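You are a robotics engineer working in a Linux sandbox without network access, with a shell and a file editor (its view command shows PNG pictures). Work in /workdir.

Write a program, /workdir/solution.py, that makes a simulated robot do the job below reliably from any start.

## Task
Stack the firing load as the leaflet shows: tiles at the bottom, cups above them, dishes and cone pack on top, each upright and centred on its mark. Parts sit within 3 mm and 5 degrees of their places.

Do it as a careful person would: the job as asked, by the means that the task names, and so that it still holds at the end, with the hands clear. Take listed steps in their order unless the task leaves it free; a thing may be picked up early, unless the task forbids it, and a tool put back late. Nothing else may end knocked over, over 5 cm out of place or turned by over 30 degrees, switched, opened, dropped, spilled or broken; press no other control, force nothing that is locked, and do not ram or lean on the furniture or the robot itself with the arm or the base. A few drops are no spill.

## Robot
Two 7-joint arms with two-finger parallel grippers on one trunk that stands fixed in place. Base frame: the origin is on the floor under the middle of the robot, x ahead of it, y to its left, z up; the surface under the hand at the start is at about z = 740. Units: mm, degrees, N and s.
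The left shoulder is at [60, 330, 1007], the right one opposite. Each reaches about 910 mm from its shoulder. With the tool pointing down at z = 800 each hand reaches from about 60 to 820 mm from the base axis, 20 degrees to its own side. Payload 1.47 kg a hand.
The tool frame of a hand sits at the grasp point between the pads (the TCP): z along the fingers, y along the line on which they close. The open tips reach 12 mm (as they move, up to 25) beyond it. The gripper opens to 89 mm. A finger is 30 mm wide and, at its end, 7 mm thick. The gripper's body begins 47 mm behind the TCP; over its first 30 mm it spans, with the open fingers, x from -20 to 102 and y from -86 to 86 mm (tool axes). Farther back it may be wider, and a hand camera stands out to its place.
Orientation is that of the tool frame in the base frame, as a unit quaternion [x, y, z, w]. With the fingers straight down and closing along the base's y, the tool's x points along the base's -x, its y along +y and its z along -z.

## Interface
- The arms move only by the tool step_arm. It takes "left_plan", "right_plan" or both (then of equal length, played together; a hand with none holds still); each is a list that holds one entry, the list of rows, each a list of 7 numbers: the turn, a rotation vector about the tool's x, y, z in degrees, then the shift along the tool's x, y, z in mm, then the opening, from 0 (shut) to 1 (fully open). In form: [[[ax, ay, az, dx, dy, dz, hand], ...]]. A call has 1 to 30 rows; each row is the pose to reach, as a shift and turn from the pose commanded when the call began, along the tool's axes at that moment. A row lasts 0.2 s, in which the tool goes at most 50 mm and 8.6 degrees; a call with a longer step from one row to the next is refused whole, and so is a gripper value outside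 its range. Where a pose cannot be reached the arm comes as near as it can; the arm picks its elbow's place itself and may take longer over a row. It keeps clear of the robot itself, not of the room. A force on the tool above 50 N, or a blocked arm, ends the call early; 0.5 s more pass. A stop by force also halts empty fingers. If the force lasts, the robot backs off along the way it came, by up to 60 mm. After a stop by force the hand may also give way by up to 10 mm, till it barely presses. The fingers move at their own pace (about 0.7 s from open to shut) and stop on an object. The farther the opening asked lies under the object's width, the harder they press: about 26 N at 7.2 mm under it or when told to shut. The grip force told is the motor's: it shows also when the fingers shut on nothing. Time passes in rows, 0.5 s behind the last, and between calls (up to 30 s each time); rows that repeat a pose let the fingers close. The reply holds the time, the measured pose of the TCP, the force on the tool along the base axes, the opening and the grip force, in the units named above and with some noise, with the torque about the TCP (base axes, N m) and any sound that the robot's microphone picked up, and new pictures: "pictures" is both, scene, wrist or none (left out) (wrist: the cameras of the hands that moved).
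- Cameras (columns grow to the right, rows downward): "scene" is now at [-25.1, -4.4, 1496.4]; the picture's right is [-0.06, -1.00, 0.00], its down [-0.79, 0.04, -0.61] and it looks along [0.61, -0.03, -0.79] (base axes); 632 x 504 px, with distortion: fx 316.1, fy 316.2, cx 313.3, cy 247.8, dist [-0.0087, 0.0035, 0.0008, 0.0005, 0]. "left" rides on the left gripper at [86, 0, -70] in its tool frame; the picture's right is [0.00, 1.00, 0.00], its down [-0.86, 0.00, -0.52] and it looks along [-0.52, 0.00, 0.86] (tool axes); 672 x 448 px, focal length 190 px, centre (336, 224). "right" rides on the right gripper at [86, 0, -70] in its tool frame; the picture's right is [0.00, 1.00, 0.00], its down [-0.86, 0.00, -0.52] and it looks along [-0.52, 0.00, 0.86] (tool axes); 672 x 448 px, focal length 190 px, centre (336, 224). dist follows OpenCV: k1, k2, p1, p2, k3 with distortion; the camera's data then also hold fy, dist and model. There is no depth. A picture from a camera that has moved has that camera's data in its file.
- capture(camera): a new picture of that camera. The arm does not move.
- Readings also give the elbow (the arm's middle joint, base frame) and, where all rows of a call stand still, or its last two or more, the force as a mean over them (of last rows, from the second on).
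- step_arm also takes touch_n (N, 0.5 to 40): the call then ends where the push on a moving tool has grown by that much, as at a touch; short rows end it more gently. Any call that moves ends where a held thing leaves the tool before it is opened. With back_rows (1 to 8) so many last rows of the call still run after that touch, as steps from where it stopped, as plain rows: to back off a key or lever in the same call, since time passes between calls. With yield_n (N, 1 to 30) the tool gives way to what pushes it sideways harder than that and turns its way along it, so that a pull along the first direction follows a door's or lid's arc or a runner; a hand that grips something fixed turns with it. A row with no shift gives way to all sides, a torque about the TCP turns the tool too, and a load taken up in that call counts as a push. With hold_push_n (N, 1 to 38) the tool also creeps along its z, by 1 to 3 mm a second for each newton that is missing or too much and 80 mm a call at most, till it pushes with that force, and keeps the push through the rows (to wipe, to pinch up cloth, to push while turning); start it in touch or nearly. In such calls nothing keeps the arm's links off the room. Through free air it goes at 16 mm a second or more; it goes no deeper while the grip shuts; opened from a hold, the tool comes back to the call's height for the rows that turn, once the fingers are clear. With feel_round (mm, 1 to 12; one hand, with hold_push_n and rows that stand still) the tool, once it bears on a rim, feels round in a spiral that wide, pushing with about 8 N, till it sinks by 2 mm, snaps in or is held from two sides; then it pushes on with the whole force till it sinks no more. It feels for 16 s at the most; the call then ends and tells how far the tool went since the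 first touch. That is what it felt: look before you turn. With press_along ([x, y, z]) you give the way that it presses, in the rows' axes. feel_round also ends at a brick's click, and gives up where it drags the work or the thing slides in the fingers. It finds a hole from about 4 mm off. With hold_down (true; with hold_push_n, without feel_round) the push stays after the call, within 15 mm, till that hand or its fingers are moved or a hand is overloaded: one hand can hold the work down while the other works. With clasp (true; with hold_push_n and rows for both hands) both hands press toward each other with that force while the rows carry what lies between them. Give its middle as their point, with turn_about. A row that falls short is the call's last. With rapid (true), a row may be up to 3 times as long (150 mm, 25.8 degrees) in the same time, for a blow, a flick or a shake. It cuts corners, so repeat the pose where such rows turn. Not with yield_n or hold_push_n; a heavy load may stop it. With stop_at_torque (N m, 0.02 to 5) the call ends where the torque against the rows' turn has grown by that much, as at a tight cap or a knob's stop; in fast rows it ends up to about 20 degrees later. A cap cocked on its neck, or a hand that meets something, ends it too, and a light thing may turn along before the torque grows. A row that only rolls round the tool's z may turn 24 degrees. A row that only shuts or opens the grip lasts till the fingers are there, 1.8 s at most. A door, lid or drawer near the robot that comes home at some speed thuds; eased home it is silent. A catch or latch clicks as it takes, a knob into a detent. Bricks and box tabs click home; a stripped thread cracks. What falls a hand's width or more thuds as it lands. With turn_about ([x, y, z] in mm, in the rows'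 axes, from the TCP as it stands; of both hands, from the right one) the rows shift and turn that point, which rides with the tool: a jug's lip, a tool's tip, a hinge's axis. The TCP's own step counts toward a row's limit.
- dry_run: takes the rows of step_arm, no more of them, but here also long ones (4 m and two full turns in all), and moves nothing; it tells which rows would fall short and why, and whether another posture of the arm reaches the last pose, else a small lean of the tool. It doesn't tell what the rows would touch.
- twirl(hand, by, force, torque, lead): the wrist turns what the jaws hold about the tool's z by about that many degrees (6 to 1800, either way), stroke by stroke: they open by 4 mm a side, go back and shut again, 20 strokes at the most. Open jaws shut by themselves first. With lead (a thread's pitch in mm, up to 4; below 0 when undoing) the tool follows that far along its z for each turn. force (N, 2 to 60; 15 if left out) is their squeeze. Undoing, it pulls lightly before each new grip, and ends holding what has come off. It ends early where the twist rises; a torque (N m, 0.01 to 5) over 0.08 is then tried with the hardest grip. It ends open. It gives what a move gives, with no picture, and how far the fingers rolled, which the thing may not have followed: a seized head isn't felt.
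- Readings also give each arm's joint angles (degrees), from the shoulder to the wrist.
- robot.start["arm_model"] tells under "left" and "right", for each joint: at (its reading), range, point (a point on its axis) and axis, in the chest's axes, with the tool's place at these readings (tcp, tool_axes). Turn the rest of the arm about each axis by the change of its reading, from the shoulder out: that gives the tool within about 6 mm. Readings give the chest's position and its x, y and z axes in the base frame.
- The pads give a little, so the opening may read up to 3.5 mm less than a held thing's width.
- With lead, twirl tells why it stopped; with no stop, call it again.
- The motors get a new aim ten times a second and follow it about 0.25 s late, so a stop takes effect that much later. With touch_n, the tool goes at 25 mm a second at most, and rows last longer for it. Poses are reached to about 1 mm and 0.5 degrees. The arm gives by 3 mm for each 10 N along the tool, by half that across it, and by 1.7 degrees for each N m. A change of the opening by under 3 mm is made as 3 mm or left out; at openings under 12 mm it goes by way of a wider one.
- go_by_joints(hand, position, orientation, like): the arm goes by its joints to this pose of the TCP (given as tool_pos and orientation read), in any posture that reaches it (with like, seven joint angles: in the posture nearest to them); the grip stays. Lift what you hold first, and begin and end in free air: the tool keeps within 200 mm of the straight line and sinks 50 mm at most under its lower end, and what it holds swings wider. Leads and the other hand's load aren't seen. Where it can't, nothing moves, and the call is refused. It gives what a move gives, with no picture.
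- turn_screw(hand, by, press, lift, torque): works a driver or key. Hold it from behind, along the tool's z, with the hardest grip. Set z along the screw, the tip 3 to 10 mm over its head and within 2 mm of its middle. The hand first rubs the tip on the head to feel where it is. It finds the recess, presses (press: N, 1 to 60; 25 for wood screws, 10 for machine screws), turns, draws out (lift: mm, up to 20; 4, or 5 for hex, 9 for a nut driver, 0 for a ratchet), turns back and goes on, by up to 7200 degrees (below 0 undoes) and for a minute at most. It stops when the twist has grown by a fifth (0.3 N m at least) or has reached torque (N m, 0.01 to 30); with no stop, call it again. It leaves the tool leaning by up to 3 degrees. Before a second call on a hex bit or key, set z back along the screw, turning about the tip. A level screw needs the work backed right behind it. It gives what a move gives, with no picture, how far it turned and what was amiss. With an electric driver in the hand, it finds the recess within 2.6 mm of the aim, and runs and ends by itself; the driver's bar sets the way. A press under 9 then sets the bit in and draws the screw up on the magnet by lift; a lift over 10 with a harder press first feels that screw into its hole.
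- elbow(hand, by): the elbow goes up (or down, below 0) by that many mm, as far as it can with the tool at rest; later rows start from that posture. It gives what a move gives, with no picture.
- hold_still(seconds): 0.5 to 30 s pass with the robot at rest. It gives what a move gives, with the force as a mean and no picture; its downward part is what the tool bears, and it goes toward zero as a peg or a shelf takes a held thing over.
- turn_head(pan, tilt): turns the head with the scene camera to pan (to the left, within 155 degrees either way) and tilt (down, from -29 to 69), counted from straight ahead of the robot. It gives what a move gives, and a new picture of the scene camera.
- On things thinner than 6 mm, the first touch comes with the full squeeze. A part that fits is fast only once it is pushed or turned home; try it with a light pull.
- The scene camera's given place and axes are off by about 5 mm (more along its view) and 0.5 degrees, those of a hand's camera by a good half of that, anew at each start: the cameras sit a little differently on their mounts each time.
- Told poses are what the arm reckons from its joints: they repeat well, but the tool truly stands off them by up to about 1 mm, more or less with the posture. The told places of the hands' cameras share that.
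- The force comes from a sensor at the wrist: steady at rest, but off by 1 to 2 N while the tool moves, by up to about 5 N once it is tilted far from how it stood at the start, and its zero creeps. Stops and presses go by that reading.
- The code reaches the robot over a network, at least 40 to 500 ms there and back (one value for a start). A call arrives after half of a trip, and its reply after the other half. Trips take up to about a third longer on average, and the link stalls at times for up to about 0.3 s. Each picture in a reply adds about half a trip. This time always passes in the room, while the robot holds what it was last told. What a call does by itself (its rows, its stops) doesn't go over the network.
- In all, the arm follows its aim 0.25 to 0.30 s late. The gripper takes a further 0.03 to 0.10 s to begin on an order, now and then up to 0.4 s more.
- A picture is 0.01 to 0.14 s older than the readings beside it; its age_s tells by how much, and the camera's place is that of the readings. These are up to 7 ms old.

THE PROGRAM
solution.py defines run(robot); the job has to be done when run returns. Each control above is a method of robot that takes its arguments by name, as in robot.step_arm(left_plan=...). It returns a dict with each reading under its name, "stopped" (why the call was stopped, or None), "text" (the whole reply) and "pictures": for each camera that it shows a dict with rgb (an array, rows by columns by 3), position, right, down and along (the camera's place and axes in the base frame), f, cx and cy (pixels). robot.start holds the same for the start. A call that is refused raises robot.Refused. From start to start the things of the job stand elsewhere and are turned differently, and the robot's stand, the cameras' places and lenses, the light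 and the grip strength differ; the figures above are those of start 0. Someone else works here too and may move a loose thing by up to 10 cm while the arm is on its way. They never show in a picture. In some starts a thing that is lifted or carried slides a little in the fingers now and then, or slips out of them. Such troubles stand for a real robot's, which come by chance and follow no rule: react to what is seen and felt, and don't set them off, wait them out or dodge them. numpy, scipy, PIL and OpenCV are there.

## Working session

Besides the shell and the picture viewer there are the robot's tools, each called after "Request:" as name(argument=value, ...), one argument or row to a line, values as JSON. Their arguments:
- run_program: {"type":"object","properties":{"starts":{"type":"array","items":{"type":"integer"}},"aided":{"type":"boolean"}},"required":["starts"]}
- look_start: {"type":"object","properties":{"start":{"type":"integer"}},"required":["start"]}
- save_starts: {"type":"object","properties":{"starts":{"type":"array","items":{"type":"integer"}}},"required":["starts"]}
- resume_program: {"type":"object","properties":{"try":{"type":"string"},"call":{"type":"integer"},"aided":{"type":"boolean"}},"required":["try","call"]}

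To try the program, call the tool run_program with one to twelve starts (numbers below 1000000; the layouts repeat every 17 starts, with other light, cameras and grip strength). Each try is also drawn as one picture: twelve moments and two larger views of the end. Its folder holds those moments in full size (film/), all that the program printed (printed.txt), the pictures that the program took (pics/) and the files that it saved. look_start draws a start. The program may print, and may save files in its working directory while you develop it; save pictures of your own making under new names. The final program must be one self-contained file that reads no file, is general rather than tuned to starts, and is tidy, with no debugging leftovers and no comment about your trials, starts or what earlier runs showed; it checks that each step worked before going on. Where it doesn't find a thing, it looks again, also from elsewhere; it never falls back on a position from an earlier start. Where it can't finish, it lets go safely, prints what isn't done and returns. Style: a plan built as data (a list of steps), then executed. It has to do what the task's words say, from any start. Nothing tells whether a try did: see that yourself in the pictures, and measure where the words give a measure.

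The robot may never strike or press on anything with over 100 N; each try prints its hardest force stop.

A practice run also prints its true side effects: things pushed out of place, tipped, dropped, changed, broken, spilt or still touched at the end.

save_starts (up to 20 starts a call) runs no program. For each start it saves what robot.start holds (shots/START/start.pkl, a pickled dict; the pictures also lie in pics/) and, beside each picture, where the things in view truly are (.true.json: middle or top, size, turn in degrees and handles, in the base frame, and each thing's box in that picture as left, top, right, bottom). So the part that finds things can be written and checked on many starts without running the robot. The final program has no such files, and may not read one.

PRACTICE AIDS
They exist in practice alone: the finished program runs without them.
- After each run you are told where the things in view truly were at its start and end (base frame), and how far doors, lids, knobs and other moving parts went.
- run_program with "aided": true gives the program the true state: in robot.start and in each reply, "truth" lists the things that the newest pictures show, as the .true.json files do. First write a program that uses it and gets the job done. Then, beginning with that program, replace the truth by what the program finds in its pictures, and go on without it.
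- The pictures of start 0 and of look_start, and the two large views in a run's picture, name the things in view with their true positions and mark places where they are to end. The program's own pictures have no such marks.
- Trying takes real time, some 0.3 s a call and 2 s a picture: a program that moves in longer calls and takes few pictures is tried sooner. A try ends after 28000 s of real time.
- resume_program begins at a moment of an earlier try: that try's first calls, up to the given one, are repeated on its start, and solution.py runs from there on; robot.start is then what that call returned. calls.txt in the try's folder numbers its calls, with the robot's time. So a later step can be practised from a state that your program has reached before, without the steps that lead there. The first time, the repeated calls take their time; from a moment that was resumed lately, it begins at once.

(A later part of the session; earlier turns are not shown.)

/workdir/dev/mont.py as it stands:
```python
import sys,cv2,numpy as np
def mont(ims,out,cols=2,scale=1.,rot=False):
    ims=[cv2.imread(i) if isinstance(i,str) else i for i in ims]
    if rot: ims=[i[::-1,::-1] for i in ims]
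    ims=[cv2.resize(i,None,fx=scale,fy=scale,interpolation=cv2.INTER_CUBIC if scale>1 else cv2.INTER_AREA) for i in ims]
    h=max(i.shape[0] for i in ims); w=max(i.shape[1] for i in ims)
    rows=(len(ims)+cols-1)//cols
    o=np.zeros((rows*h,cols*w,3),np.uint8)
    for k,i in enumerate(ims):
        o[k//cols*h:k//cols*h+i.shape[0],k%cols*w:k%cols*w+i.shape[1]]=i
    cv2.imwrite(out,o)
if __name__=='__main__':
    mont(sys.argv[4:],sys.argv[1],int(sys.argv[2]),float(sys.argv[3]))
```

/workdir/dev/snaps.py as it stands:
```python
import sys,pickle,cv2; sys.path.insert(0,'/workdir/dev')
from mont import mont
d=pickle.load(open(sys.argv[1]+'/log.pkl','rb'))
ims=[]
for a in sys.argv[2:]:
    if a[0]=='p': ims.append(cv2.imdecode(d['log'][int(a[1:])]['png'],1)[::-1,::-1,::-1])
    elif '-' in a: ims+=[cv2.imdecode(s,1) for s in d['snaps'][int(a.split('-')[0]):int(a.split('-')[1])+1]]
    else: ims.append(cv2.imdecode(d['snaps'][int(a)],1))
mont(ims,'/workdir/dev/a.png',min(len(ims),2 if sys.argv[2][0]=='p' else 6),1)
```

Request:
run_program(
  starts=[47,48,49,50,51,52,53,54,55,56,57,62],
  aided=true,
)

```text
start 47: the program ran to its end; ended at 1273 s after 446 calls; force stops 0; side effects: none; picture: runs/017_start47/film.png
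truly, at the start (base frame, mm): bottom kiln shelf middle [659.0, -20.0, 750.0], turned -90.0 degrees; unfired pink tile middle [507.0, -27.0, 744.0], turned -77.0 degrees; unfired pink tile middle [541.0, -110.0, 744.0], turned 167.0 degrees; short kiln prop middle [430.0, 161.0, 761.0], turned -164.0 degrees; short kiln prop middle [530.0, 254.0, 761.0], turned -158.0 degrees; short kiln prop middle [443.0, 326.0, 761.0], turned -77.0 degrees; slotted kiln shelf middle [697.0, 275.0, 745.0], turned -84.0 degrees; unfired teal cup middle [651.0, -206.0, 762.0], turned -95.0 degrees; unfired teal cup middle [573.0, -214.0, 762.0], turned -95.0 degrees; tall kiln prop middle [546.0, 32.0, 776.0], turned 113.0 degrees; tall kiln prop middle [473.0, 241.0, 776.0], turned -10.0 degrees; tall kiln prop middle [692.0, 111.0, 776.0], turned 77.0 degrees; slotted kiln shelf middle [800.0, -336.0, 745.0], turned 2.0 degrees; unfired yellow dish middle [476.0, -318.0, 750.0], turned 165.0 degrees; unfired yellow dish middle [612.0, -312.0, 750.0], turned -79.0 degrees; cone pack middle [551.0, 181.0, 758.0], turned 55.0 degrees
truly, at the end (base frame, mm): bottom kiln shelf middle [659.0, -20.0, 750.0], turned -90.0 degrees; unfired pink tile middle [659.0, 38.0, 758.0], turned -90.0 degrees; unfired pink tile middle [659.0, -79.0, 758.0], turned 180.0 degrees; short kiln prop middle [713.0, -98.0, 775.0], turned -164.0 degrees; short kiln prop middle [605.0, -20.0, 775.0], turned 142.0 degrees; slotted kiln shelf middle [659.0, -20.0, 785.0], turned -90.0 degrees; unfired teal cup middle [659.0, -79.0, 812.0], turned -95.0 degrees; tall kiln prop middle [713.0, 58.0, 826.0], turned 115.0 degrees; tall kiln prop middle [713.0, -98.0, 826.0], turned -10.0 degrees; tall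 kiln prop middle [604.0, -19.0, 826.0], turned 152.0 degrees; slotted kiln shelf middle [658.0, -21.0, 851.0], turned -90.0 degrees; unfired yellow dish middle [659.0, 39.0, 866.0], turned 180.0 degrees; unfired yellow dish middle [658.0, -80.0, 866.0], turned -79.0 degrees; cone pack middle [711.0, -21.0, 874.0], turned -91.0 degrees; corner button middle [629.0, 522.0, 749.0], turned -90.0 degrees; grooved post middle [531.0, -740.0, 804.0], turned -90.0 degrees
At the second tile on the bottom shelf: the right hand stopped on its way: stopped in row 6 (right hand): the held thing left the tool; the commanded pose is now the measured one.
At the middle shelf on the short props: the left hand stopped on its way: stopped in row 5 (left hand): the held thing left the tool; the commanded pose is now the measured one.
slid tall prop [ 0.   0.  -2.4] [0. 0. 0.]
The firing load is stacked.
cpu 174 pictures 147

start 48: the program ran to its end; ended at 819 s after 378 calls; force stops 0; side effects: none; picture: runs/017_start48/film.png
truly, at the start (base frame, mm): bottom kiln shelf middle [655.0, 23.0, 750.0], turned 86.0 degrees; unfired pink tile middle [488.0, -100.0, 744.0], turned -75.0 degrees; unfired pink tile middle [559.0, -140.0, 744.0], turned -82.0 degrees; short kiln prop middle [495.0, 54.0, 761.0], turned 75.0 degrees; short kiln prop middle [787.0, 47.0, 761.0], turned 16.0 degrees; short kiln prop middle [456.0, 279.0, 761.0], turned -112.0 degrees; slotted kiln shelf middle [601.0, 286.0, 745.0], turned 8.0 degrees; unfired teal cup middle [659.0, -147.0, 762.0], turned -92.0 degrees; unfired teal cup middle [573.0, -211.0, 762.0], turned -175.0 degrees; tall kiln prop middle [747.0, 246.0, 776.0], turned 54.0 degrees; tall kiln prop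 middle [537.0, 118.0, 776.0], turned -163.0 degrees; tall kiln prop middle [436.0, 200.0, 776.0], turned 9.0 degrees; slotted kiln shelf middle [724.0, -300.0, 745.0], turned -87.0 degrees; unfired yellow dish middle [482.0, -309.0, 750.0], turned 22.0 degrees; unfired yellow dish middle [570.0, -318.0, 750.0], turned -72.0 degrees; cone pack middle [522.0, -3.0, 758.0], turned 30.0 degrees
truly, at the end (base frame, mm): bottom kiln shelf middle [656.0, 23.0, 750.0], turned 86.0 degrees; unfired pink tile middle [652.0, -36.0, 758.0], turned -94.0 degrees; unfired pink tile middle [659.0, 81.0, 758.0], turned -94.0 degrees; short kiln prop middle [596.0, -51.0, 775.0], turned 88.0 degrees; short kiln prop middle [607.0, 104.0, 775.0], turned -146.0 degrees; slotted kiln shelf middle [655.0, 23.0, 785.0], turned 86.0 degrees; unfired teal cup middle [651.0, -36.0, 812.0], turned -82.0 degrees; tall kiln prop middle [709.0, 19.0, 826.0], turned 35.0 degrees; tall kiln prop middle [596.0, -51.0, 826.0], turned -168.0 degrees; tall kiln prop middle [607.0, 104.0, 826.0], turned 6.0 degrees; slotted kiln shelf middle [655.0, 22.0, 851.0], turned 86.0 degrees; unfired yellow dish middle [660.0, 81.0, 866.0], turned 48.0 degrees; unfired yellow dish middle [651.0, -37.0, 866.0], turned -60.0 degrees; cone pack middle [602.0, 26.0, 874.0], turned 86.0 degrees; grooved post middle [531.0, -690.0, 804.0], turned -90.0 degrees; corner button middle [629.0, 572.0, 749.0], turned -90.0 degrees
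At the first short prop on its peg: the short prop is not where it was.
slid slotted shelf [-0.1  1.7  0.3] [ 0.   0.1 -0. ]
The firing load is stacked.
cpu 152 pictures 127

start 49: the program ran to its end; ended at 937 s after 409 calls; force stops 0; side effects: none; picture: runs/017_start49/film.png
truly, at the start (base frame, mm): bottom kiln shelf middle [699.0, -31.0, 750.0], turned 175.0 degrees; unfired pink tile middle [471.0, -190.0, 744.0], turned -134.0 degrees; unfired pink tile middle [465.0, -297.0, 744.0], turned -131.0 degrees; short kiln prop middle [529.0, 359.0, 761.0], turned -89.0 degrees; short kiln prop middle [453.0, 165.0, 761.0], turned 160.0 degrees; short kiln prop middle [524.0, 130.0, 761.0], turned -139.0 degrees; slotted kiln shelf middle [683.0, 272.0, 745.0], turned 179.0 degrees; unfired teal cup middle [602.0, -190.0, 762.0], turned -20.0 degrees; unfired teal cup middle [543.0, -303.0, 762.0], turned 82.0 degrees; tall kiln prop middle [763.0, 107.0, 776.0], turned 35.0 degrees; tall kiln prop middle [500.0, 26.0, 776.0], turned -65.0 degrees; tall kiln prop middle [537.0, -84.0, 776.0], turned 142.0 degrees; slotted kiln shelf middle [708.0, -363.0, 745.0], turned 176.0 degrees; unfired yellow dish middle [428.0, -387.0, 750.0], turned -92.0 degrees; unfired yellow dish middle [518.0, -396.0, 750.0], turned -72.0 degrees; cone pack middle [476.0, -92.0, 758.0], turned -119.0 degrees
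truly, at the end (base frame, mm): bottom kiln shelf middle [699.0, -31.0, 750.0], turned 175.0 degrees; unfired pink tile middle [639.0, -25.0, 758.0], turned -96.0 degrees; unfired pink tile middle [758.0, -36.0, 758.0], turned -95.0 degrees; short kiln prop middle [617.0, -77.0, 775.0], turned -96.0 degrees; short kiln prop middle [772.0, -92.0, 775.0], turned -144.0 degrees; slotted kiln shelf middle [700.0, -30.0, 851.0], turned 174.0 degrees; unfired teal cup middle [641.0, -25.0, 812.0], turned -10.0 degrees; unfired teal cup middle [758.0, -36.0, 812.0], turned 92.0 degrees; tall kiln prop middle [704.0, 24.0, 826.0], turned 29.0 degrees; tall kiln prop middle [772.0, -92.0, 826.0], turned -70.0 degrees; tall kiln prop middle [617.0, -77.0, 826.0], turned 92.0 degrees; slotted kiln shelf middle [699.0, -30.0, 785.0], turned 175.0 degrees; unfired yellow dish middle [759.0, -36.0, 866.0], turned -103.0 degrees; unfired yellow dish middle [642.0, -24.0, 866.0], turned -78.0 degrees; cone pack middle [695.0, -82.0, 874.0], turned 174.0 degrees; corner button middle [629.0, 522.0, 749.0], turned -90.0 degrees
At the second tile on the bottom shelf: the right hand stopped on its way: stopped in row 4 (right hand): the held thing left the tool; the commanded pose is now the measured one.
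At the second short prop on its peg: the short prop is not where it was.
slid slotted shelf [-1.5  0.3 -6.2] [ 0.  -6.9  0. ]
The firing load is stacked.
cpu 166 pictures 141

start 50: the program ran to its end; ended at 1906 s after 591 calls; force stops 0; side effects: none; picture: runs/017_start50/film.png
truly, at the start (base frame, mm): bottom kiln shelf middle [550.0, 43.0, 750.0], turned -92.0 degrees; unfired pink tile middle [355.0, 25.0, 744.0], turned -56.0 degrees; unfired pink tile middle [358.0, -170.0, 744.0], turned -67.0 degrees; short kiln prop middle [482.0, 236.0, 761.0], turned 128.0 degrees; short kiln prop middle [431.0, 231.0, 761.0], turned -56.0 degrees; short kiln prop middle [432.0, 149.0, 761.0], turned 38.0 degrees; slotted kiln shelf middle [601.0, 306.0, 745.0], turned -92.0 degrees; unfired teal cup middle [507.0, -112.0, 762.0], turned -117.0 degrees; unfired teal cup middle [555.0, -241.0, 762.0], turned -95.0 degrees; tall kiln prop middle [600.0, -112.0, 776.0], turned -22.0 degrees; tall kiln prop middle [411.0, 384.0, 776.0], turned 60.0 degrees; tall kiln prop middle [345.0, 262.0, 776.0], turned 133.0 degrees; slotted kiln shelf middle [692.0, -325.0, 745.0], turned 80.0 degrees; unfired yellow dish middle [363.0, -365.0, 750.0], turned -139.0 degrees; unfired yellow dish middle [479.0, -266.0, 750.0], turned -70.0 degrees; cone pack middle [428.0, 23.0, 758.0], turned -141.0 degrees
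truly, at the end (base frame, mm): bottom kiln shelf middle [550.0, 43.0, 750.0], turned -92.0 degrees; unfired pink tile middle [548.0, -16.0, 758.0], turned -92.0 degrees; short kiln prop middle [601.0, -36.0, 775.0], turned 112.0 degrees; short kiln prop middle [496.0, 45.0, 775.0], turned -72.0 degrees; slotted kiln shelf middle [551.0, 44.0, 785.0], turned -92.0 degrees; unfired teal cup middle [549.0, -15.0, 812.0], turned -119.0 degrees; unfired teal cup middle [551.0, 102.0, 812.0], turned -95.0 degrees; tall kiln prop middle [600.0, -112.0, 776.0], turned -22.0 degrees; tall kiln prop middle [411.0, 384.0, 776.0], turned 60.0 degrees; tall kiln prop middle [588.0, 107.0, 828.0], turned 139.0 degrees; slotted kiln shelf middle [692.0, -325.0, 745.0], turned 80.0 degrees; unfired yellow dish middle [363.0, -365.0, 750.0], turned -139.0 degrees; unfired yellow dish middle [479.0, -266.0, 750.0], turned -70.0 degrees; cone pack middle [428.0, 23.0, 758.0], turned -141.0 degrees; corner button middle [529.0, 572.0, 749.0], turned -90.0 degrees; grooved post middle [431.0, -690.0, 804.0], turned -90.0 degrees
At the first tall prop on its spigot: the tall prop has shifted in the fingers or left them.
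UNFOUND tall kiln prop [588.0, 107.0, 828.0] 139.0 25 224
UNFOUND tall kiln prop [588.0, 107.0, 828.0] 139.0 25 224
At the first tall prop on its spigot: a tall prop is not to be seen.
UNFOUND tall kiln prop [588.0, 107.0, 828.0] 139.0 25 224
UNFOUND tall kiln prop [588.0, 107.0, 828.0] 139.0 25 224
At the first tall prop on its spigot: a tall prop is not to be seen.
UNFOUND tall kiln prop [588.0, 107.0, 828.0] 139.0 25 224
At the first tall prop on its spigot: a tall prop is not to be seen.
UNFOUND tall kiln prop [588.0, 107.0, 828.0] 139.0 25 224
At the first tall prop on its spigot: a tall prop is not to be seen.
UNFOUND tall kiln prop [588.0, 107.0, 828.0] 139.0 25 224
At the first tall prop on its spigot: a tall prop is not to be seen.
UNFOUND tall kiln prop [588.0, 107.0, 828.0] 139.0 25 224
At the first tall prop on its spigot: a tall prop is not to be seen.
UNFOUND tall kiln prop [588.0, 107.0, 828.0] 139.0 25 224
At the first tall prop on its spigot: a tall prop is not to be seen.
UNFOUND tall kiln prop [588.0, 107.0, 828.0] 139.0 25 225
At the first tall prop on its spigot: a tall prop is not to be seen.
Not done: the first tall prop on its spigot; the second tall prop on its spigot; the third tall prop on its spigot; the check of the middle shelf; the top shelf on the tall props; the cone pack on the top shelf; the first dish on the top shelf; the second dish on the top shelf; the check of the top shelf.
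cpu 389 pictures 229

start 51: the simulator could not run this start; take another

start 52: the program ran to its end; ended at 985 s after 428 calls; force stops 0; side effects: none; picture: runs/017_start52/film.png
truly, at the start (base frame, mm): bottom kiln shelf middle [588.0, -4.0, 750.0], turned 165.0 degrees; unfired pink tile middle [368.0, -199.0, 744.0], turned 21.0 degrees; unfired pink tile middle [399.0, -321.0, 744.0], turned -132.0 degrees; short kiln prop middle [411.0, -122.0, 761.0], turned 126.0 degrees; short kiln prop middle [361.0, 252.0, 761.0], turned -103.0 degrees; short kiln prop middle [437.0, 130.0, 761.0], turned -65.0 degrees; slotted kiln shelf middle [614.0, 247.0, 745.0], turned -90.0 degrees; unfired teal cup middle [470.0, -159.0, 762.0], turned -100.0 degrees; unfired teal cup middle [477.0, -273.0, 762.0], turned -91.0 degrees; tall kiln prop middle [496.0, 297.0, 776.0], turned -167.0 degrees; tall kiln prop middle [359.0, 361.0, 776.0], turned -82.0 degrees; tall kiln prop middle [389.0, 102.0, 776.0], turned -169.0 degrees; slotted kiln shelf middle [604.0, -254.0, 745.0], turned -83.0 degrees; unfired yellow dish middle [443.0, -462.0, 750.0], turned 45.0 degrees; unfired yellow dish middle [628.0, -465.0, 750.0], turned -158.0 degrees; cone pack middle [358.0, -69.0, 758.0], turned 78.0 degrees
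truly, at the end (base frame, mm): bottom kiln shelf middle [588.0, -4.0, 750.0], turned 165.0 degrees; unfired pink tile middle [531.0, 11.0, 758.0], turned -105.0 degrees; short kiln prop middle [649.0, -76.0, 775.0], turned 81.0 degrees; short kiln prop middle [499.0, -36.0, 775.0], turned -104.0 degrees; slotted kiln shelf middle [589.0, -4.0, 785.0], turned 165.0 degrees; unfired teal cup middle [532.0, 12.0, 812.0], turned -86.0 degrees; unfired teal cup middle [645.0, -19.0, 812.0], turned -92.0 degrees; tall kiln prop middle [603.0, 48.0, 826.0], turned -167.0 degrees; tall kiln prop middle [499.0, -36.0, 826.0], turned -82.0 degrees; tall kiln prop middle [650.0, -76.0, 826.0], turned -169.0 degrees; slotted kiln shelf middle [590.0, -4.0, 851.0], turned 165.0 degrees; unfired yellow dish middle [647.0, -20.0, 866.0], turned 44.0 degrees; unfired yellow dish middle [533.0, 11.0, 866.0], turned -158.0 degrees; cone pack middle [576.0, -55.0, 874.0], turned 166.0 degrees; corner button middle [529.0, 522.0, 749.0], turned -90.0 degrees; corner button middle [589.0, 522.0, 749.0], turned -90.0 degrees
At the second tile on the bottom shelf: the right hand stopped on its way: stopped in row 5 (right hand): the held thing left the tool; the commanded pose is now the measured one.
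At the second tile on the bottom shelf: the fingers met something on the way down to the tile.
The firing load is stacked.
cpu 167 pictures 148

start 53: the program ran to its end; ended at 942 s after 399 calls; force stops 0; side effects: none; picture: runs/017_start53/film.png
truly, at the start (base frame, mm): bottom kiln shelf middle [655.0, 103.0, 750.0], turned 80.0 degrees; unfired pink tile middle [414.0, -76.0, 744.0], turned 156.0 degrees; unfired pink tile middle [425.0, -191.0, 744.0], turned -20.0 degrees; short kiln prop middle [493.0, 229.0, 761.0], turned 54.0 degrees; short kiln prop middle [454.0, 96.0, 761.0], turned 167.0 degrees; short kiln prop middle [491.0, 408.0, 761.0], turned 161.0 degrees; slotted kiln shelf middle [666.0, 356.0, 745.0], turned -83.0 degrees; unfired teal cup middle [497.0, -81.0, 762.0], turned 26.0 degrees; unfired teal cup middle [524.0, -186.0, 762.0], turned 129.0 degrees; tall kiln prop middle [384.0, 266.0, 776.0], turned 112.0 degrees; tall kiln prop middle [527.0, 80.0, 776.0], turned -15.0 degrees; tall kiln prop middle [510.0, 318.0, 776.0], turned -103.0 degrees; slotted kiln shelf middle [663.0, -142.0, 745.0], turned -87.0 degrees; unfired yellow dish middle [404.0, -358.0, 750.0], turned 77.0 degrees; unfired yellow dish middle [569.0, -329.0, 750.0], turned -125.0 degrees; cone pack middle [457.0, 17.0, 758.0], turned -63.0 degrees
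truly, at the end (base frame, mm): bottom kiln shelf middle [655.0, 103.0, 750.0], turned 80.0 degrees; unfired pink tile middle [646.0, 44.0, 758.0], turned 170.0 degrees; short kiln prop middle [589.0, 34.0, 775.0], turned 157.0 degrees; short kiln prop middle [616.0, 188.0, 775.0], turned 167.0 degrees; slotted kiln shelf middle [655.0, 102.0, 785.0], turned 80.0 degrees; tall kiln prop middle [708.0, 93.0, 826.0], turned 102.0 degrees; tall kiln prop middle [588.0, 34.0, 826.0], turned -24.0 degrees; tall kiln prop middle [616.0, 189.0, 826.0], turned -98.0 degrees; slotted kiln shelf middle [655.0, 103.0, 851.0], turned 80.0 degrees; unfired yellow dish middle [665.0, 161.0, 866.0], turned 130.0 degrees; unfired yellow dish middle [644.0, 44.0, 866.0], turned -120.0 degrees; cone pack middle [603.0, 112.0, 874.0], turned 80.0 degrees; grooved post middle [481.0, -690.0, 804.0], turned -90.0 degrees; corner button middle [579.0, 572.0, 749.0], turned -90.0 degrees; grooved post middle [543.0, -690.0, 804.0], turned 0.0 degrees; square rim middle [609.0, -555.0, 746.0], turned -87.0 degrees
At the second cup on the middle shelf: the cup is not where it was.
UNFOUND tall kiln prop [384.0, 266.0, 776.0] 112.0 0 135
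slid tall prop [ 0.   0.  -8.7] [0. 0. 0.]
MISHELD tall prop pic 95 hold [ 0.5 -2.7  2.2] 0 -98.0
OFF the second tall prop on its spigot [ 2.1  2.1 -2.1] 0
slid slotted shelf [0.  1.5 0.4] [ 0.   0.2 -0. ]
The firing load is stacked.
cpu 175 pictures 134

start 54: the simulator could not run this start; take another

start 55: the simulator could not run this start; take another

start 56: the program ran to its end; ended at 1639 s after 490 calls; force stops 0; side effects: none; picture: runs/017_start56/film.png
truly, at the start (base frame, mm): bottom kiln shelf middle [511.0, -67.0, 750.0], turned -167.0 degrees; unfired pink tile middle [353.0, -228.0, 744.0], turned 36.0 degrees; unfired pink tile middle [501.0, -358.0, 744.0], turned 23.0 degrees; short kiln prop middle [335.0, -85.0, 761.0], turned -120.0 degrees; short kiln prop middle [468.0, 60.0, 761.0], turned -130.0 degrees; short kiln prop middle [346.0, 51.0, 761.0], turned 167.0 degrees; slotted kiln shelf middle [696.0, 269.0, 745.0], turned 0.0 degrees; unfired teal cup middle [447.0, -217.0, 762.0], turned -64.0 degrees; unfired teal cup middle [385.0, -306.0, 762.0], turned 104.0 degrees; tall kiln prop middle [503.0, 166.0, 776.0], turned 51.0 degrees; tall kiln prop middle [615.0, 66.0, 776.0], turned -131.0 degrees; tall kiln prop middle [550.0, 255.0, 776.0], turned -159.0 degrees; slotted kiln shelf middle [625.0, -311.0, 745.0], turned -90.0 degrees; unfired yellow dish middle [423.0, -474.0, 750.0], turned 30.0 degrees; unfired yellow dish middle [523.0, -513.0, 750.0], turned -44.0 degrees; cone pack middle [325.0, -141.0, 758.0], turned 177.0 degrees
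truly, at the end (base frame, mm): bottom kiln shelf middle [511.0, -67.0, 750.0], turned -167.0 degrees; unfired pink tile middle [452.0, -81.0, 758.0], turned 103.0 degrees; unfired pink tile middle [569.0, -54.0, 758.0], turned 12.0 degrees; short kiln prop middle [599.0, -102.0, 775.0], turned -122.0 degrees; short kiln prop middle [447.0, -137.0, 775.0], turned -133.0 degrees; short kiln prop middle [500.0, -15.0, 775.0], turned 167.0 degrees; slotted kiln shelf middle [696.0, 269.0, 745.0], turned 0.0 degrees; unfired teal cup middle [447.0, -217.0, 762.0], turned -64.0 degrees; unfired teal cup middle [385.0, -306.0, 762.0], turned 104.0 degrees; tall kiln prop middle [503.0, 166.0, 776.0], turned 51.0 degrees; tall kiln prop middle [615.0, 66.0, 776.0], turned -131.0 degrees; tall kiln prop middle [550.0, 255.0, 776.0], turned -159.0 degrees; slotted kiln shelf middle [625.0, -311.0, 745.0], turned -90.0 degrees; unfired yellow dish middle [423.0, -474.0, 750.0], turned 30.0 degrees; unfired yellow dish middle [523.0, -513.0, 750.0], turned -44.0 degrees; cone pack middle [325.0, -141.0, 758.0], turned 177.0 degrees
At the third short prop on its peg: the short prop is not where it was.
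At the third short prop on its peg: the short prop does not stand where it was put.
UNFOUND short kiln prop [500.0, -15.0, 775.0] 167.0 0 132
UNFOUND short kiln prop [500.0, -15.0, 775.0] 167.0 0 132
At the third short prop on its peg: a short prop is not to be seen.
UNFOUND short kiln prop [500.0, -15.0, 775.0] 167.0 0 132
At the third short prop on its peg: a short prop is not to be seen.
UNFOUND short kiln prop [500.0, -15.0, 775.0] 167.0 0 132
At the third short prop on its peg: a short prop is not to be seen.
UNFOUND short kiln prop [500.0, -15.0, 775.0] 167.0 0 132
At the third short prop on its peg: a short prop is not to be seen.
UNFOUND short kiln prop [500.0, -15.0, 775.0] 167.0 0 132
At the third short prop on its peg: a short prop is not to be seen.
UNFOUND short kiln prop [500.0, -15.0, 775.0] 167.0 0 132
At the third short prop on its peg: a short prop is not to be seen.
UNFOUND short kiln prop [500.0, -15.0, 775.0] 167.0 0 132
At the third short prop on its peg: a short prop is not to be seen.
Not done: the third short prop on its peg; the check of the bottom shelf; the middle shelf on the short props; the first cup on the middle shelf; the second cup on the middle shelf; the first tall prop on its spigot; the second tall prop on its spigot; the third tall prop on its spigot; the check of the middle shelf; the top shelf on the tall props; the cone pack on the top shelf; the first dish on the top shelf; the second dish on the top shelf; the check of the top shelf.
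cpu 382 pictures 195

start 57: the simulator could not run this start; take another

start 62: the simulator could not run this start; take another
```

```bash
cd /workdir && ls runs | tail -14 && ls runs/017_start50 runs/017_start51 2>&1 | head -30; free -g | head -3; n=$(grep -n "At the first tall prop" runs/017_start50/notes.txt | head -1 | cut -d: -f1); sed -n "$((n-16)),$((n+30))p" runs/017_start50/notes.txt | cut -c1-220
```

```text
016_start43
016_start46
017_start47
017_start48
017_start49
017_start50
017_start51
017_start52
017_start53
017_start54
017_start55
017_start56
017_start57
017_start62
runs/017_start50:
calls.txt
film
film.png
log.pkl
notes.txt
pics
printed.txt
solution.py

runs/017_start51:
notes.txt
pics
printed.txt
solution.py
               total        used        free      shared  buff/cache   available
Mem:               3           0           3           0           0           3
Swap:              0           0           0
   snap 75 pic 64
measure cup [549.19 -14.19 790.89] -1.82 moved [0.33 0.11 0.  ] 0.98 1.00 | true [549.0, -15.0, 812.0] yaw -119.0 tilt 0 d [-0.2 -0.8 -0.9]
   snap 76 pic 64
placed the second cup on the middle shelf true [ 0.1 -0.7 -0.9] 0
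  misfit the second cup on the middle shelf 0.35 0.00
===== the first tall prop on its spigot left 0.07 0.00 15.00 90.00
measure tall prop [345.33 262.72 740.55] 0.00 moved [-0.36  0.18 -0.09] 0.81 0.96 | true [345.0, 262.0, 776.0] yaw 133.0 tilt 0 d [-0.3 -0.7 -0.5]
   snap 77 pic 65
measure tall prop [345.77 262.96 740.35] 0.00 moved [ 0.44  0.24 -0.2 ] 0.92 0.96 | true [345.0, 262.0, 776.0] yaw 133.0 tilt 0 d [-0.8 -1.  -0.4]
   snap 78 pic 66
gripped 23.60 [-0.3 -0.2 -0.3] [-0.86  0.24 45.15]
measure tall prop [345.48 263.79 740.28] 0.00 moved [-0.36  1.07 -0.07] 0.92 0.53 | true [345.0, 263.0, 776.0] yaw 133.0 tilt 0 d [-0.5 -0.8 -0.3]
   snap 79 pic 67
in hand [-0.8   1.12 45.22]
hold tall prop [ 0.    0.   -0.45] [0. 0. 0.] 0.43 0.26 8.80 | true [602.0, 118.0, 832.0] yaw 142.0 tilt 2 d [ -5.3  -2.5 -37.5]
   snap 80 pic 68
At the first tall prop on its spigot: the tall prop has shifted in the fingers or left them.
measure slotted shelf [551.18  44.69 780.79] -91.94 moved [ 0.44  0.02 -0.1 ] 0.91 3.97 | true [551.0, 44.0, 785.0] yaw -92.0 tilt 0 d [-0.2 -0.7 -0.8]
   snap 81 pic 70
measure cup [551.14 103.1  790.79] -1.94 moved [-2.22 -0.32  0.  ] 0.82 5.00 | true [551.0, 102.0, 812.0] yaw -95.0 tilt 0 d [-0.1 -1.1 -0.8]
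   snap 82 pic 70
measure cup [549.51 -14.33 790.79] -1.94 moved [-0.01 -0.15  0.  ] 0.84 5.00 | true [549.0, -15.0, 812.0] yaw -119.0 tilt 0 d [-0.5 -0.7 -0.8]
   snap 83 pic 70
  misfit the first cup on the middle shelf 2.11 0.00
  misfit the second cup on the middle shelf 0.32 0.00
  candidate slotted shelf 0.93 [ 692.36 -323.73  740.64] 80.05 0.98 4.32 0
  candidate dish 1.15 [ 363.31 -364.26  740.64] 0.00 0.80 3.00 0
  candidate dish 1.13 [ 479.34 -264.85  740.64] 0.00 0.78 4.50 0
  candidate cone pack 1.06 [428.61  23.84 740.64] -140.91 0.99 2.11 0
  candidate cone pack 0.65 [526.77 639.71 740.64] -170.19 0.30 2.21 0
  candidate cone pack 0.58 [713.64 651.61 740.64] -9.93 0.32 1.80 0
  candidate tall prop 0.96 [411.18 385.33 740.64] 0.00 0.92 2.32 0
  candidate tall prop 0.93 [ 600.02 -111.18  740.64] 0.00 0.93 4.83 0
  candidate tall prop 0.68 [ 735.87 -676.34  752.49] -5.34 0.47 1.38 90
  candidate tall prop 0.67 [ 261.58 -288.47  752.49] 138.31 0.22 2.81 90
  candidate tall prop 0.73 [613.41 -26.09 802.64] -80.91 0.38 2.81 90
  candidate tall prop 0.67 [498.15  22.97 802.64] -1.81 0.30 5.52 90
  candidate tall prop 0.70 [ 631.12 -339.51  762.49] -17.07 0.38 3.90 90
  candidate tall prop 0.67 [ 725.44 -353.09  762.49] -15.89 0.31 3.90 90
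stock ['tall prop']
UNFOUND tall kiln prop [588.0, 107.0, 828.0] 139.0 25 224
measure slotted shelf [551.3   44.57 780.84] -91.97 moved [ 0.12 -0.11  0.05] 0.92 4.81 | true [551.0, 44.0, 785.0] yaw -92.0 tilt 0 d [-0.3 -0.6 -0.8]
   snap 84 pic 84
measure cup [551.46 102.92 790.84] -1.97 moved [ 0.17 -0.07  0.  ] 0.77 5.69 | true [551.0, 102.0, 812.0] yaw -95.0 tilt 0 d [-0.5 -0.9 -0.8]
   snap 85 pic 84
measure cup [549.53 -14.42 790.84] -1.97 moved [-0.06  0.02  0.  ] 0.86 6.00 | true [549.0, -15.0, 812.0] yaw -119.0 tilt 0 d [-0.5 -0.6 -0.8]
   snap 86 pic 84
```

```bash
cd /workdir && n=$(grep -n "does not stand where it was put" runs/017_start56/notes.txt | head -1 | cut -d: -f1); sed -n "$((n-26)),$((n+42))p" runs/017_start56/notes.txt | cut -c1-220
```

```text
  candidate short prop 0.77 [550.81 255.52 739.93] 0.00 0.58 4.90 0
  candidate short prop 0.70 [503.87 166.42 739.93] 0.00 0.59 5.34 0
stock []
===== the third short prop on its peg right 0.08 0.00 15.00 165.00
measure short prop [321.92 146.84 739.86] 0.00 moved [-0.86  0.11 -0.06] 0.75 0.96 | true [322.0, 147.0, 761.0] yaw 170.0 tilt 0 d [0.1 0.2 0.1]
   snap 40 pic 49
measure short prop [322.   146.84 739.69] 0.00 moved [ 0.07  0.   -0.17] 0.77 0.96 | true [322.0, 147.0, 761.0] yaw 170.0 tilt 0 d [0.  0.2 0.3]
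   snap 41 pic 50
gripped 23.60 [ 0.  -0.1 -1.1] [-0.02  0.19 29.51]
measure short prop [322.65 146.79 739.65] 0.00 moved [ 0.62  0.09 -0.05] 0.57 0.58 | true [323.0, 147.0, 761.0] yaw 169.0 tilt 0 d [0.3 0.2 0.4]
   snap 42 pic 51
in hand [-0.64 -0.04 29.56]
hold short prop [ 0.    0.   -0.19] [0. 0. 0.] 0.71 0.58 23.60 | true [500.0, -15.0, 803.0] yaw 167.0 tilt 0 d [-0.4 -0.1  1.2]
   snap 43 pic 52
measure bottom shelf [511.25 -67.48 739.82] -167.42 moved [-0.74  0.1   0.53] 0.96 0.59 | true [511.0, -67.0, 750.0] yaw -167.0 tilt 0 d [-0.3  0.5  0.2]
   snap 44 pic 52
hold short prop [0.   0.   0.22] [0. 0. 0.] 0.67 0.58 23.60 | true [499.0, -15.0, 786.0] yaw 167.0 tilt 0 d [-0.6 -0.4  0.2]
   snap 45 pic 53
measure bottom shelf [511.48 -67.53 739.94] -167.37 moved [ 0.23 -0.05  0.12] 0.90 0.58 | true [511.0, -67.0, 750.0] yaw -167.0 tilt 0 d [-0.5  0.5  0.1]
   snap 46 pic 53
right stopped: stopped in row 11 (right hand): the force on the tool changed by as much as was asked; the commanded pose now lies on the row's line, as far along as the tool got [499.  -14.7 783. ] [ 0.1  0.5 -0.8]
down 3.00 [ 0.14  0.2  -0.49] [ 0.1  0.5 -0.8]
measure bottom shelf [511.45 -67.79 739.89] -167.40 moved [-0.03 -0.27 -0.05] 0.95 0.71 | true [511.0, -67.0, 750.0] yaw -167.0 tilt 0 d [-0.5  0.8  0.1]
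   snap 47 pic 54
measure short prop [500.97 -14.34 753.89] -2.40 moved [1.3  0.76 0.  ] 0.49 0.96 | true [500.0, -15.0, 775.0] yaw 167.0 tilt 0 d [-1.  -0.7  0.1]
   snap 48 pic 54
At the third short prop on its peg: the short prop does not stand where it was put.
measure bottom shelf [511.91 -67.49 739.55] -167.31 moved [ 0.46  0.3  -0.34] 0.89 3.49 | true [511.0, -67.0, 750.0] yaw -167.0 tilt 0 d [-0.9  0.5  0.4]
   snap 49 pic 62
measure tile [569.53 -53.78 753.55] 12.09 moved [ 0.04 -0.05  0.  ] 0.93 5.00 | true [569.0, -54.0, 758.0] yaw 12.0 tilt 0 d [-0.5 -0.2  0.2]
   snap 50 pic 62
measure tile [452.82 -81.13 753.55] 102.69 moved [-0.06 -0.11  0.  ] 0.94 3.00 | true [452.0, -81.0, 758.0] yaw 103.0 tilt 0 d [-0.8  0.1  0.2]
   snap 51 pic 62
measure short prop [ 599.42 -102.09  753.55] -2.31 moved [-0.05 -0.03  0.  ] 0.76 4.84 | true [599.0, -102.0, 775.0] yaw -122.0 tilt 0 d [-0.4  0.1  0.4]
   snap 52 pic 62
measure short prop [ 447.49 -136.76  753.55] -2.31 moved [-0.18  0.07  0.  ] 0.77 2.84 | true [447.0, -137.0, 775.0] yaw -133.0 tilt 0 d [-0.5 -0.2  0.4]
   snap 53 pic 62
  misfit the first tile on the bottom shelf 0.76 0.59
  misfit the second tile on the bottom shelf 1.67 0.00
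  misfit the first short prop on its peg 1.05 0.00
  misfit the second short prop on its peg 0.58 0.00
  candidate slotted shelf 0.95 [ 626.01 -311.73  739.93] -89.60 0.94 4.51 0
  candidate slotted shelf 0.91 [697.14 269.64 739.93] -0.19 1.00 4.56 0
  candidate slotted shelf 0.57 [ 717.53 -199.01  739.93] -37.03 0.10 4.82 0
  candidate cup 1.14 [ 385.88 -306.04  739.93] 0.00 0.84 3.40 0
  candidate cup 1.13 [ 447.64 -217.93  739.93] 0.00 0.78 4.71 0
  candidate dish 1.17 [ 523.37 -514.83  739.93] 0.00 0.70 3.00 0
  candidate dish 1.15 [ 424.12 -474.88  739.93] 0.00 0.72 1.58 0
  candidate cone pack 0.99 [ 325.55 -141.    739.93] 175.86 0.77 1.57 0
  candidate cone pack 0.65 [528.15 537.21 739.93] 7.96 0.28 2.20 0
  candidate cone pack 0.62 [531.47 594.19 739.93] 0.41 0.62 2.20 0
  candidate tall prop 0.97 [503.85 166.13 739.93] 0.00 0.91 4.94 0
  candidate tall prop 0.96 [615.92  65.78 739.93] 0.00 0.90 4.89 0
  candidate tall prop 0.95 [550.86 255.32 739.93] 0.00 0.93 4.91 0
  candidate short prop 0.77 [550.79 255.46 739.93] 0.00 0.58 4.90 0
  candidate short prop 0.70 [503.98 166.37 739.93] 0.00 0.57 5.31 0
  candidate short prop 0.69 [615.99  65.9  739.93] 0.00 0.57 4.87 0
  candidate short prop 0.68 [239.98 489.05 751.78] -165.97 0.48 0.93 90
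  candidate short prop 0.65 [831.1  692.58 751.78] -62.29 0.49 2.62 90
  candidate short prop 0.73 [426.52 -22.43 753.55] 0.00 0.29 2.27 0
  candidate short prop 0.63 [603.72 -79.59 753.55] 0.00 0.35 4.33 0
  candidate short prop 0.88 [593.14 -70.49 765.4 ] 35.57 0.35 3.22 90
  candidate short prop 0.85 [427.15 -51.33 765.4 ] -152.75 0.28 2.31 90
  candidate short prop 0.57 [703.18 268.88 749.93] 0.00 0.37 4.36 0
  candidate short prop 0.82 [761.67 198.49 761.78] 165.27 0.26 4.84 90
  candidate short prop 0.81 [717.97 269.05 761.78] -88.76 0.35 4.37 90
  candidate short prop 0.73 [ 687.04 -241.17  761.78] -123.24 0.25 4.09 90
  candidate short prop 0.72 [ 700.51 -387.58  761.78] -75.00 0.35 3.89 90
stock ['short prop']
```

```bash
cd /workdir && for s in 51 54 55 57 62; do echo == $s; tail -3 runs/017_start$s/notes.txt | cut -c1-160; cat runs/017_start$s/printed.txt | tail -3 | cut -c1-200; ls runs/017_start$s/pics | wc -l; ls -la --time-style=full-iso runs/017_start$s/notes.txt | cut -c30-; done; ls -la --time-style=full-iso runs/017_start*/log.pkl | cut -c24-; python3 dev/snaps.py runs/017_start50 p67 p68 p69 p75; cp dev/a.png dev/b.png; python3 dev/snaps.py runs/017_start56 43 45 48 52 53
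```

```text
== 51
  candidate cone pack 1.11 [516.51  17.03 740.63] 1.82 0.80 4.43 0
  candidate cone pack 0.70 [579.42 584.48 740.63] 9.33 0.29 2.11 0
  candidate cone pack 0.67 [630.29 589.1  740.63] -178.49 0.10 2.00 0
30
 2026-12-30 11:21:28.941853348 +0000 runs/017_start51/notes.txt
== 54
  candidate slotted shelf 0.88 [709.02 211.35 740.  ] -75.83 0.48 4.72 0
  candidate slotted shelf 0.87 [ 700.55 -315.84  740.  ] -98.56 0.52 4.28 0
calibrated 740.39 [-1.66 -1.54 -4.63 -0.15  0.39 -0.12] [-1.74 -0.12 -1.11  0.31  0.44  0.09] 27 0.41
30
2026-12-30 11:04:44.037898477 +0000 runs/017_start54/notes.txt
== 55
  candidate dish 1.10 [ 512.37 -235.26  739.71] 0.00 0.86 5.40 0
  candidate tile 0.98 [448.22 -11.46 739.71] 83.70 1.00 4.00 0
  candidate tile 0.97 [ 376.69 -160.46  739.71] 79.84 0.88 2.86 0
30
 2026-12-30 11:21:28.769853356 +0000 runs/017_start55/notes.txt
== 57
  candidate slotted shelf 0.61 [715.04  19.47 740.  ] -175.55 0.26 5.00 0
  candidate slotted shelf 0.57 [612.19 133.46 740.  ] -0.84 0.13 5.05 0
calibrated 739.91 [-1.09  1.27  1.31 -0.12 -0.08  0.25] [-0.3  -1.15  0.27 -0.34  0.04  0.24] 27 0.29
30
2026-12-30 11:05:00.705897729 +0000 runs/017_start57/notes.txt
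== 62
  candidate dish 0.58 [ 635.29 -732.62  740.43] 0.00 0.27 2.43 0
  candidate tile 0.98 [ 428.07 -245.48  740.43] 48.53 0.99 4.66 0
  candidate tile 0.98 [ 434.84 -144.7   740.43] 39.40 0.98 4.22 0
30
 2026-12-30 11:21:19.657853765 +0000 runs/017_start62/notes.txt
t 64827992 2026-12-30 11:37:36.585809892 +0000 runs/017_start47/log.pkl
t 57694668 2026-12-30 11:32:16.589824263 +0000 runs/017_start48/log.pkl
t 65355011 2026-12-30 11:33:47.593820176 +0000 runs/017_start49/log.pkl
t 93296381 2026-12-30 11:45:09.377789558 +0000 runs/017_start50/log.pkl
t 67920387 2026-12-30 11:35:14.365816279 +0000 runs/017_start52/log.pkl
t 52494044 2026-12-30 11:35:01.669816850 +0000 runs/017_start53/log.pkl
t 86859862 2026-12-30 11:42:20.353797149 +0000 runs/017_start56/log.pkl
```

View /workdir/dev/b.png

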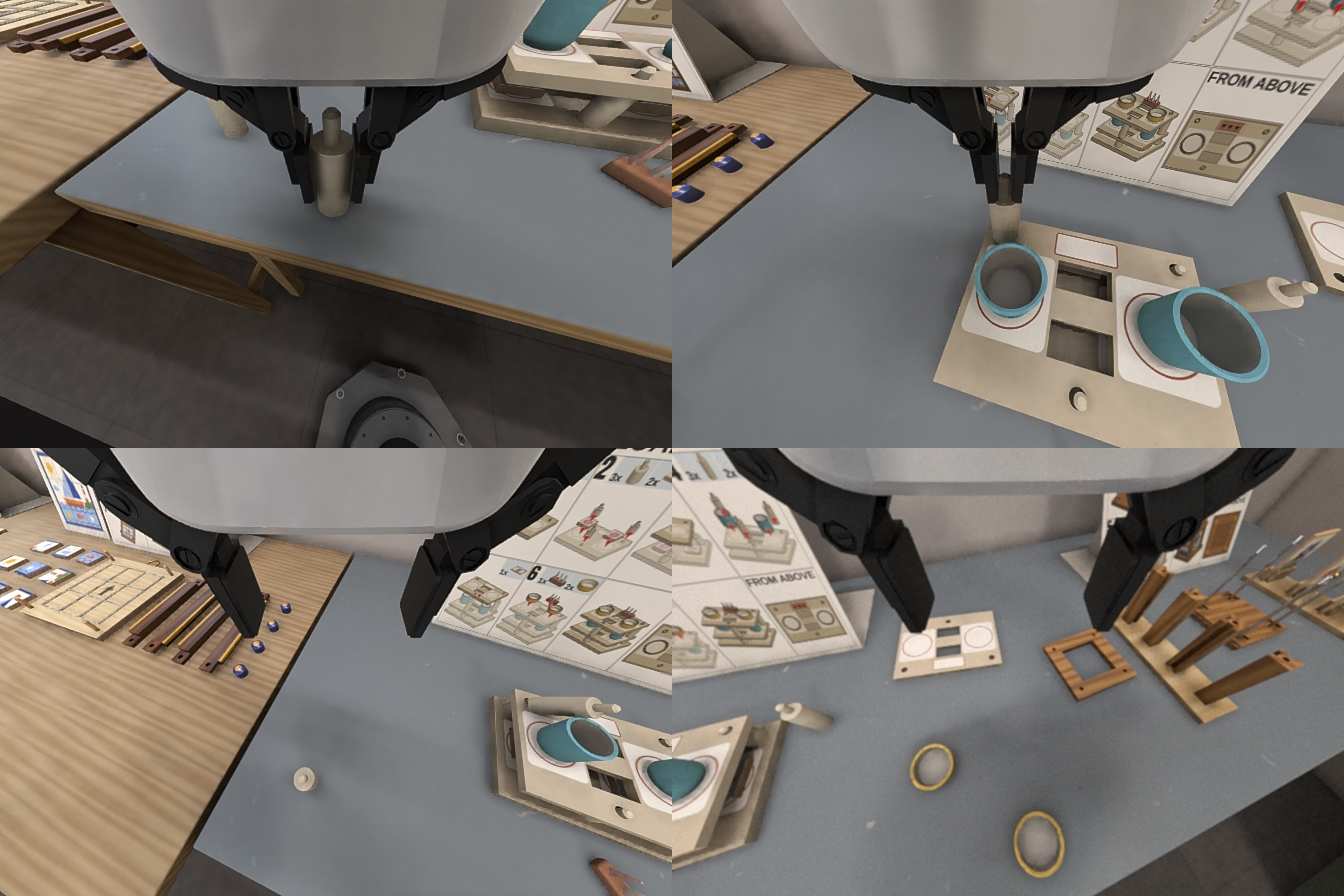

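View /workdir/dev/a.png

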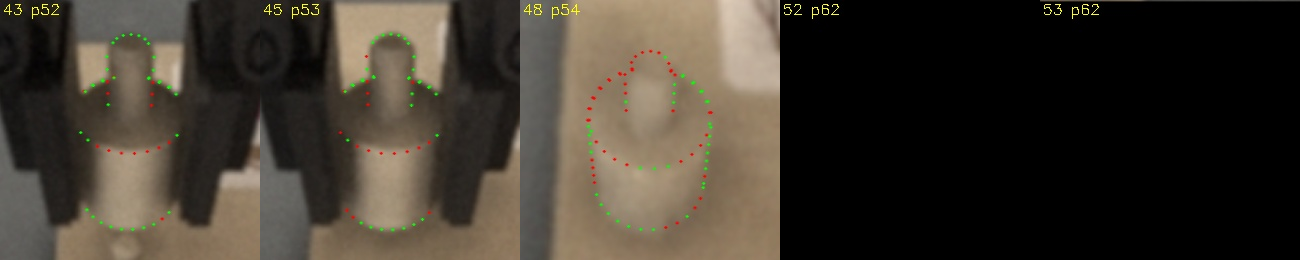

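```bash
cd /workdir && f=runs/017_start53/notes.txt; n=$(grep -n "UNFOUND" $f | head -1 | cut -d: -f1); sed -n "$((n-22)),$((n))p" $f | grep -v snap | cut -c1-170; echo ...; n=$(grep -n "^OFF" $f | head -1 | cut -d: -f1); sed -n "$((n-30)),$((n+1))p" $f | grep -v "snap" | cut -c1-190; echo; f=runs/017_start52/notes.txt; n=$(grep -n "fingers met" $f | head -1 | cut -d: -f1); sed -n "$((n-6)),$((n))p" $f | grep -v snap| cut -c1-290;  grep -A12 "===== the second tile" $f | tail -13 | grep -v snap | cut -c1-190; ls runs/017_start52/pics | head -12
```

```text
  misfit the first cup on the middle shelf 0.71 0.00
  candidate slotted shelf 0.97 [ 662.73 -141.34  741.52] -86.61 0.91 4.84 0
  candidate slotted shelf 0.57 [763.99 -70.18 741.52] -93.75 0.16 4.72 0
  candidate cup 1.06 [ 435.98 -174.42  741.52] 0.00 0.85 4.66 0
  candidate dish 1.16 [ 569.84 -327.92  741.52] 0.00 0.92 4.35 0
  candidate dish 1.11 [ 404.39 -357.3   741.52] 0.00 0.98 3.10 0
  candidate dish 0.63 [ 638.79 -732.75  741.52] 0.00 0.21 2.40 0
  candidate cone pack 0.99 [456.3   16.13 741.52] -62.35 0.76 3.14 0
  candidate cone pack 0.66 [576.64 635.17 741.52] 8.32 0.30 2.02 0
  candidate cone pack 0.65 [760.33 641.04 741.52] -6.30 0.36 2.68 0
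  candidate tall prop 0.96 [526.54  79.05 741.52] 0.00 0.75 4.91 0
  candidate tall prop 0.96 [509.15 316.56 741.52] 0.00 0.90 3.57 0
  candidate tall prop 0.68 [383.65 264.78 741.52] 0.00 0.78 3.53 0
  candidate tall prop 0.68 [383.65 264.78 741.52] 0.00 0.78 3.53 0
  candidate tall prop 0.69 [ 200.98 -489.79  753.38] 151.66 0.23 0.96 90
  candidate tall prop 0.67 [ 775.93 -711.64  753.38] 114.17 0.51 2.37 90
  candidate tall prop 0.69 [696.85  71.46 803.62] -9.66 0.28 3.73 90
  candidate tall prop 0.62 [703.47   7.04 803.62] -98.15 0.43 2.84 90
  candidate tall prop 0.80 [ 709.91 -178.06  763.38] 3.11 0.33 4.93 90
  candidate tall prop 0.76 [ 708.21 -113.19  763.38] -176.77 0.34 4.85 90
stock ['tall prop']
UNFOUND tall kiln prop [384.0, 266.0, 776.0] 112.0 0 135
...
measure tall prop [588.01  33.17 792.05] -9.87 moved [ 0.75 -0.14  0.  ] 0.67 0.96 | true [588.0, 34.0, 826.0] yaw -24.0 tilt 0 d [-0.   0.8 -2.1]
placed the first tall prop on its spigot true [ 0.7  0.7 -2.1] 0
  misfit the first tall prop on its spigot 0.76 0.00
===== the second tall prop on its spigot left 0.33 0.00 135.00 -75.00
measure tall prop [509.13 316.68 741.52] 0.00 moved [ 0.48 -0.35 -0.01] 0.96 0.94 | true [510.0, 318.0, 776.0] yaw -103.0 tilt 0 d [ 0.9  1.3 -1.5]
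measure tall prop [508.92 317.14 741.4 ] 0.00 moved [-0.2   0.46 -0.12] 0.94 0.94 | true [510.0, 318.0, 776.0] yaw -103.0 tilt 0 d [ 1.1  0.9 -1.4]
gripped 24.10 [-0.2 -0.2  0.2] [-0.58 -0.34 45.  ]
measure tall prop [507.91 316.28 741.45] 0.00 moved [-0.85 -0.69  0.05] 0.90 0.58 | true [509.0, 317.0, 776.0] yaw -104.0 tilt 0 d [ 1.1  0.7 -1.5]
in hand [-0.69  0.99 44.96]
hold tall prop [ 0.    0.   -0.18] [0. 0. 0.] 0.82 0.58 24.10 | true [615.0, 189.0, 869.0] yaw -99.0 tilt 0 d [ 1.4  1.3 -1.6]
measure slotted shelf [653.67 101.08 782.  ] 80.13 moved [-0.18  0.18 -0.05] 1.00 0.66 | true [655.0, 102.0, 785.0] yaw 80.0 tilt 0 d [ 1.3  0.9 -2. ]
hold tall prop [ 0.    0.   -0.22] [0. 0. 0.] 0.79 0.58 24.10 | true [616.0, 189.0, 837.0] yaw -98.0 tilt 0 d [ 2.1  1.8 -2. ]
MISHELD tall prop pic 95 hold [ 0.5 -2.7  2.2] 0 -98.0
measure slotted shelf [653.53 100.98 782.13] 80.13 moved [-0.13 -0.09  0.13] 0.99 0.59 | true [655.0, 102.0, 785.0] yaw 80.0 tilt 0 d [ 1.5  1.  -2.1]
left stopped: stopped in row 11 (left hand): the force on the tool changed by as much as was asked; the commanded pose now lies on the row's line, as far along as the tool got [615.1 187.7 8
down 3.00 [ 0.11  0.24 -0.58] [-0.1  0.3  0.1]
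measure slotted shelf [653.72 100.78 782.11] 80.14 moved [ 0.19 -0.2  -0.02] 0.99 0.69 | true [655.0, 102.0, 785.0] yaw 80.0 tilt 0 d [ 1.3  1.2 -2.1]
measure tall prop [614.37 186.89 792.11] 5.14 moved [0.49 0.01 0.  ] 0.87 0.94 | true [616.0, 189.0, 826.0] yaw -98.0 tilt 0 d [ 1.6  2.1 -2.1]
placed the second tall prop on its spigot true [ 2.1  2.1 -2.1] 0
OFF the second tall prop on its spigot [ 2.1  2.1 -2.1] 0
  misfit the second tall prop on its spigot 0.49 0.00

  candidate short prop 0.70 [389.67 102.2  740.5 ] 0.00 0.59 2.09 0
stock []
===== the second tile on the bottom shelf right 0.35 0.00 180.00 -90.00
measure tile [ 413.36 -292.89  740.21] 50.89 moved [-0.24 -0.79 -0.29] 1.00 1.00 | true [413.0, -292.0, 744.0] yaw -129.0 tilt 0 d [-0.4  0.9 -0.4]
right stopped: stopped in row 8 (right hand): the force on the tool changed by as much as was asked; the commanded pose now lies on the row's line, as far along as the tool got [ 414.4 -292.8  769. ] [ 0.3 -0.2  1. ]
At the second tile on the bottom shelf: the fingers met something on the way down to the tile.
===== the second tile on the bottom shelf left 0.08 0.00 -90.00 -90.00
measure tile [ 399.44 -240.85  740.51] 50.24 moved [-0.38 -0.92  0.01] 1.00 1.00 | true [399.0, -240.0, 744.0] yaw -130.0 tilt 0 d [-0.4  0.8 -0.7]
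measure tile [ 399.52 -240.6   740.51] 50.19 moved [ 0.08  0.24 -0.  ] 0.92 1.00 | true [399.0, -240.0, 744.0] yaw -130.0 tilt 0 d [-0.5  0.6 -0.7]
gripped 45.90 [ 0.  -0.3 -0.2] [-0.12  0.14 25.69]
measure tile [ 399.66 -240.16  740.78] 50.18 moved [0.23 0.55 0.27] 0.96 0.80 | true [399.0, -240.0, 745.0] yaw -130.0 tilt 0 d [-0.7  0.2  0. ]
in hand [ 0.05  0.57 25.42]
measure bottom shelf [588.86  -4.32 740.82] 164.67 moved [ 0.57 -0.08  0.03] 0.73 0.48 | true [588.0, -4.0, 750.0] yaw 165.0 tilt 0 d [-0.9  0.3 -0.8]
left stopped: stopped in row 19 (left hand): the force on the tool changed by as much as was asked; the commanded pose now lies on the row's line, as far along as the tool got [532.1  10.6 7
down 3.00 [ 0.29 -0.12 -0.04] [0.  0.1 0.4]
000_left.json
000_left.png
000_right.json
000_right.png
000_scene.json
000_scene.png
005_left.json
005_left.png
008_left.json
008_left.png
011_left.json
011_left.png
```

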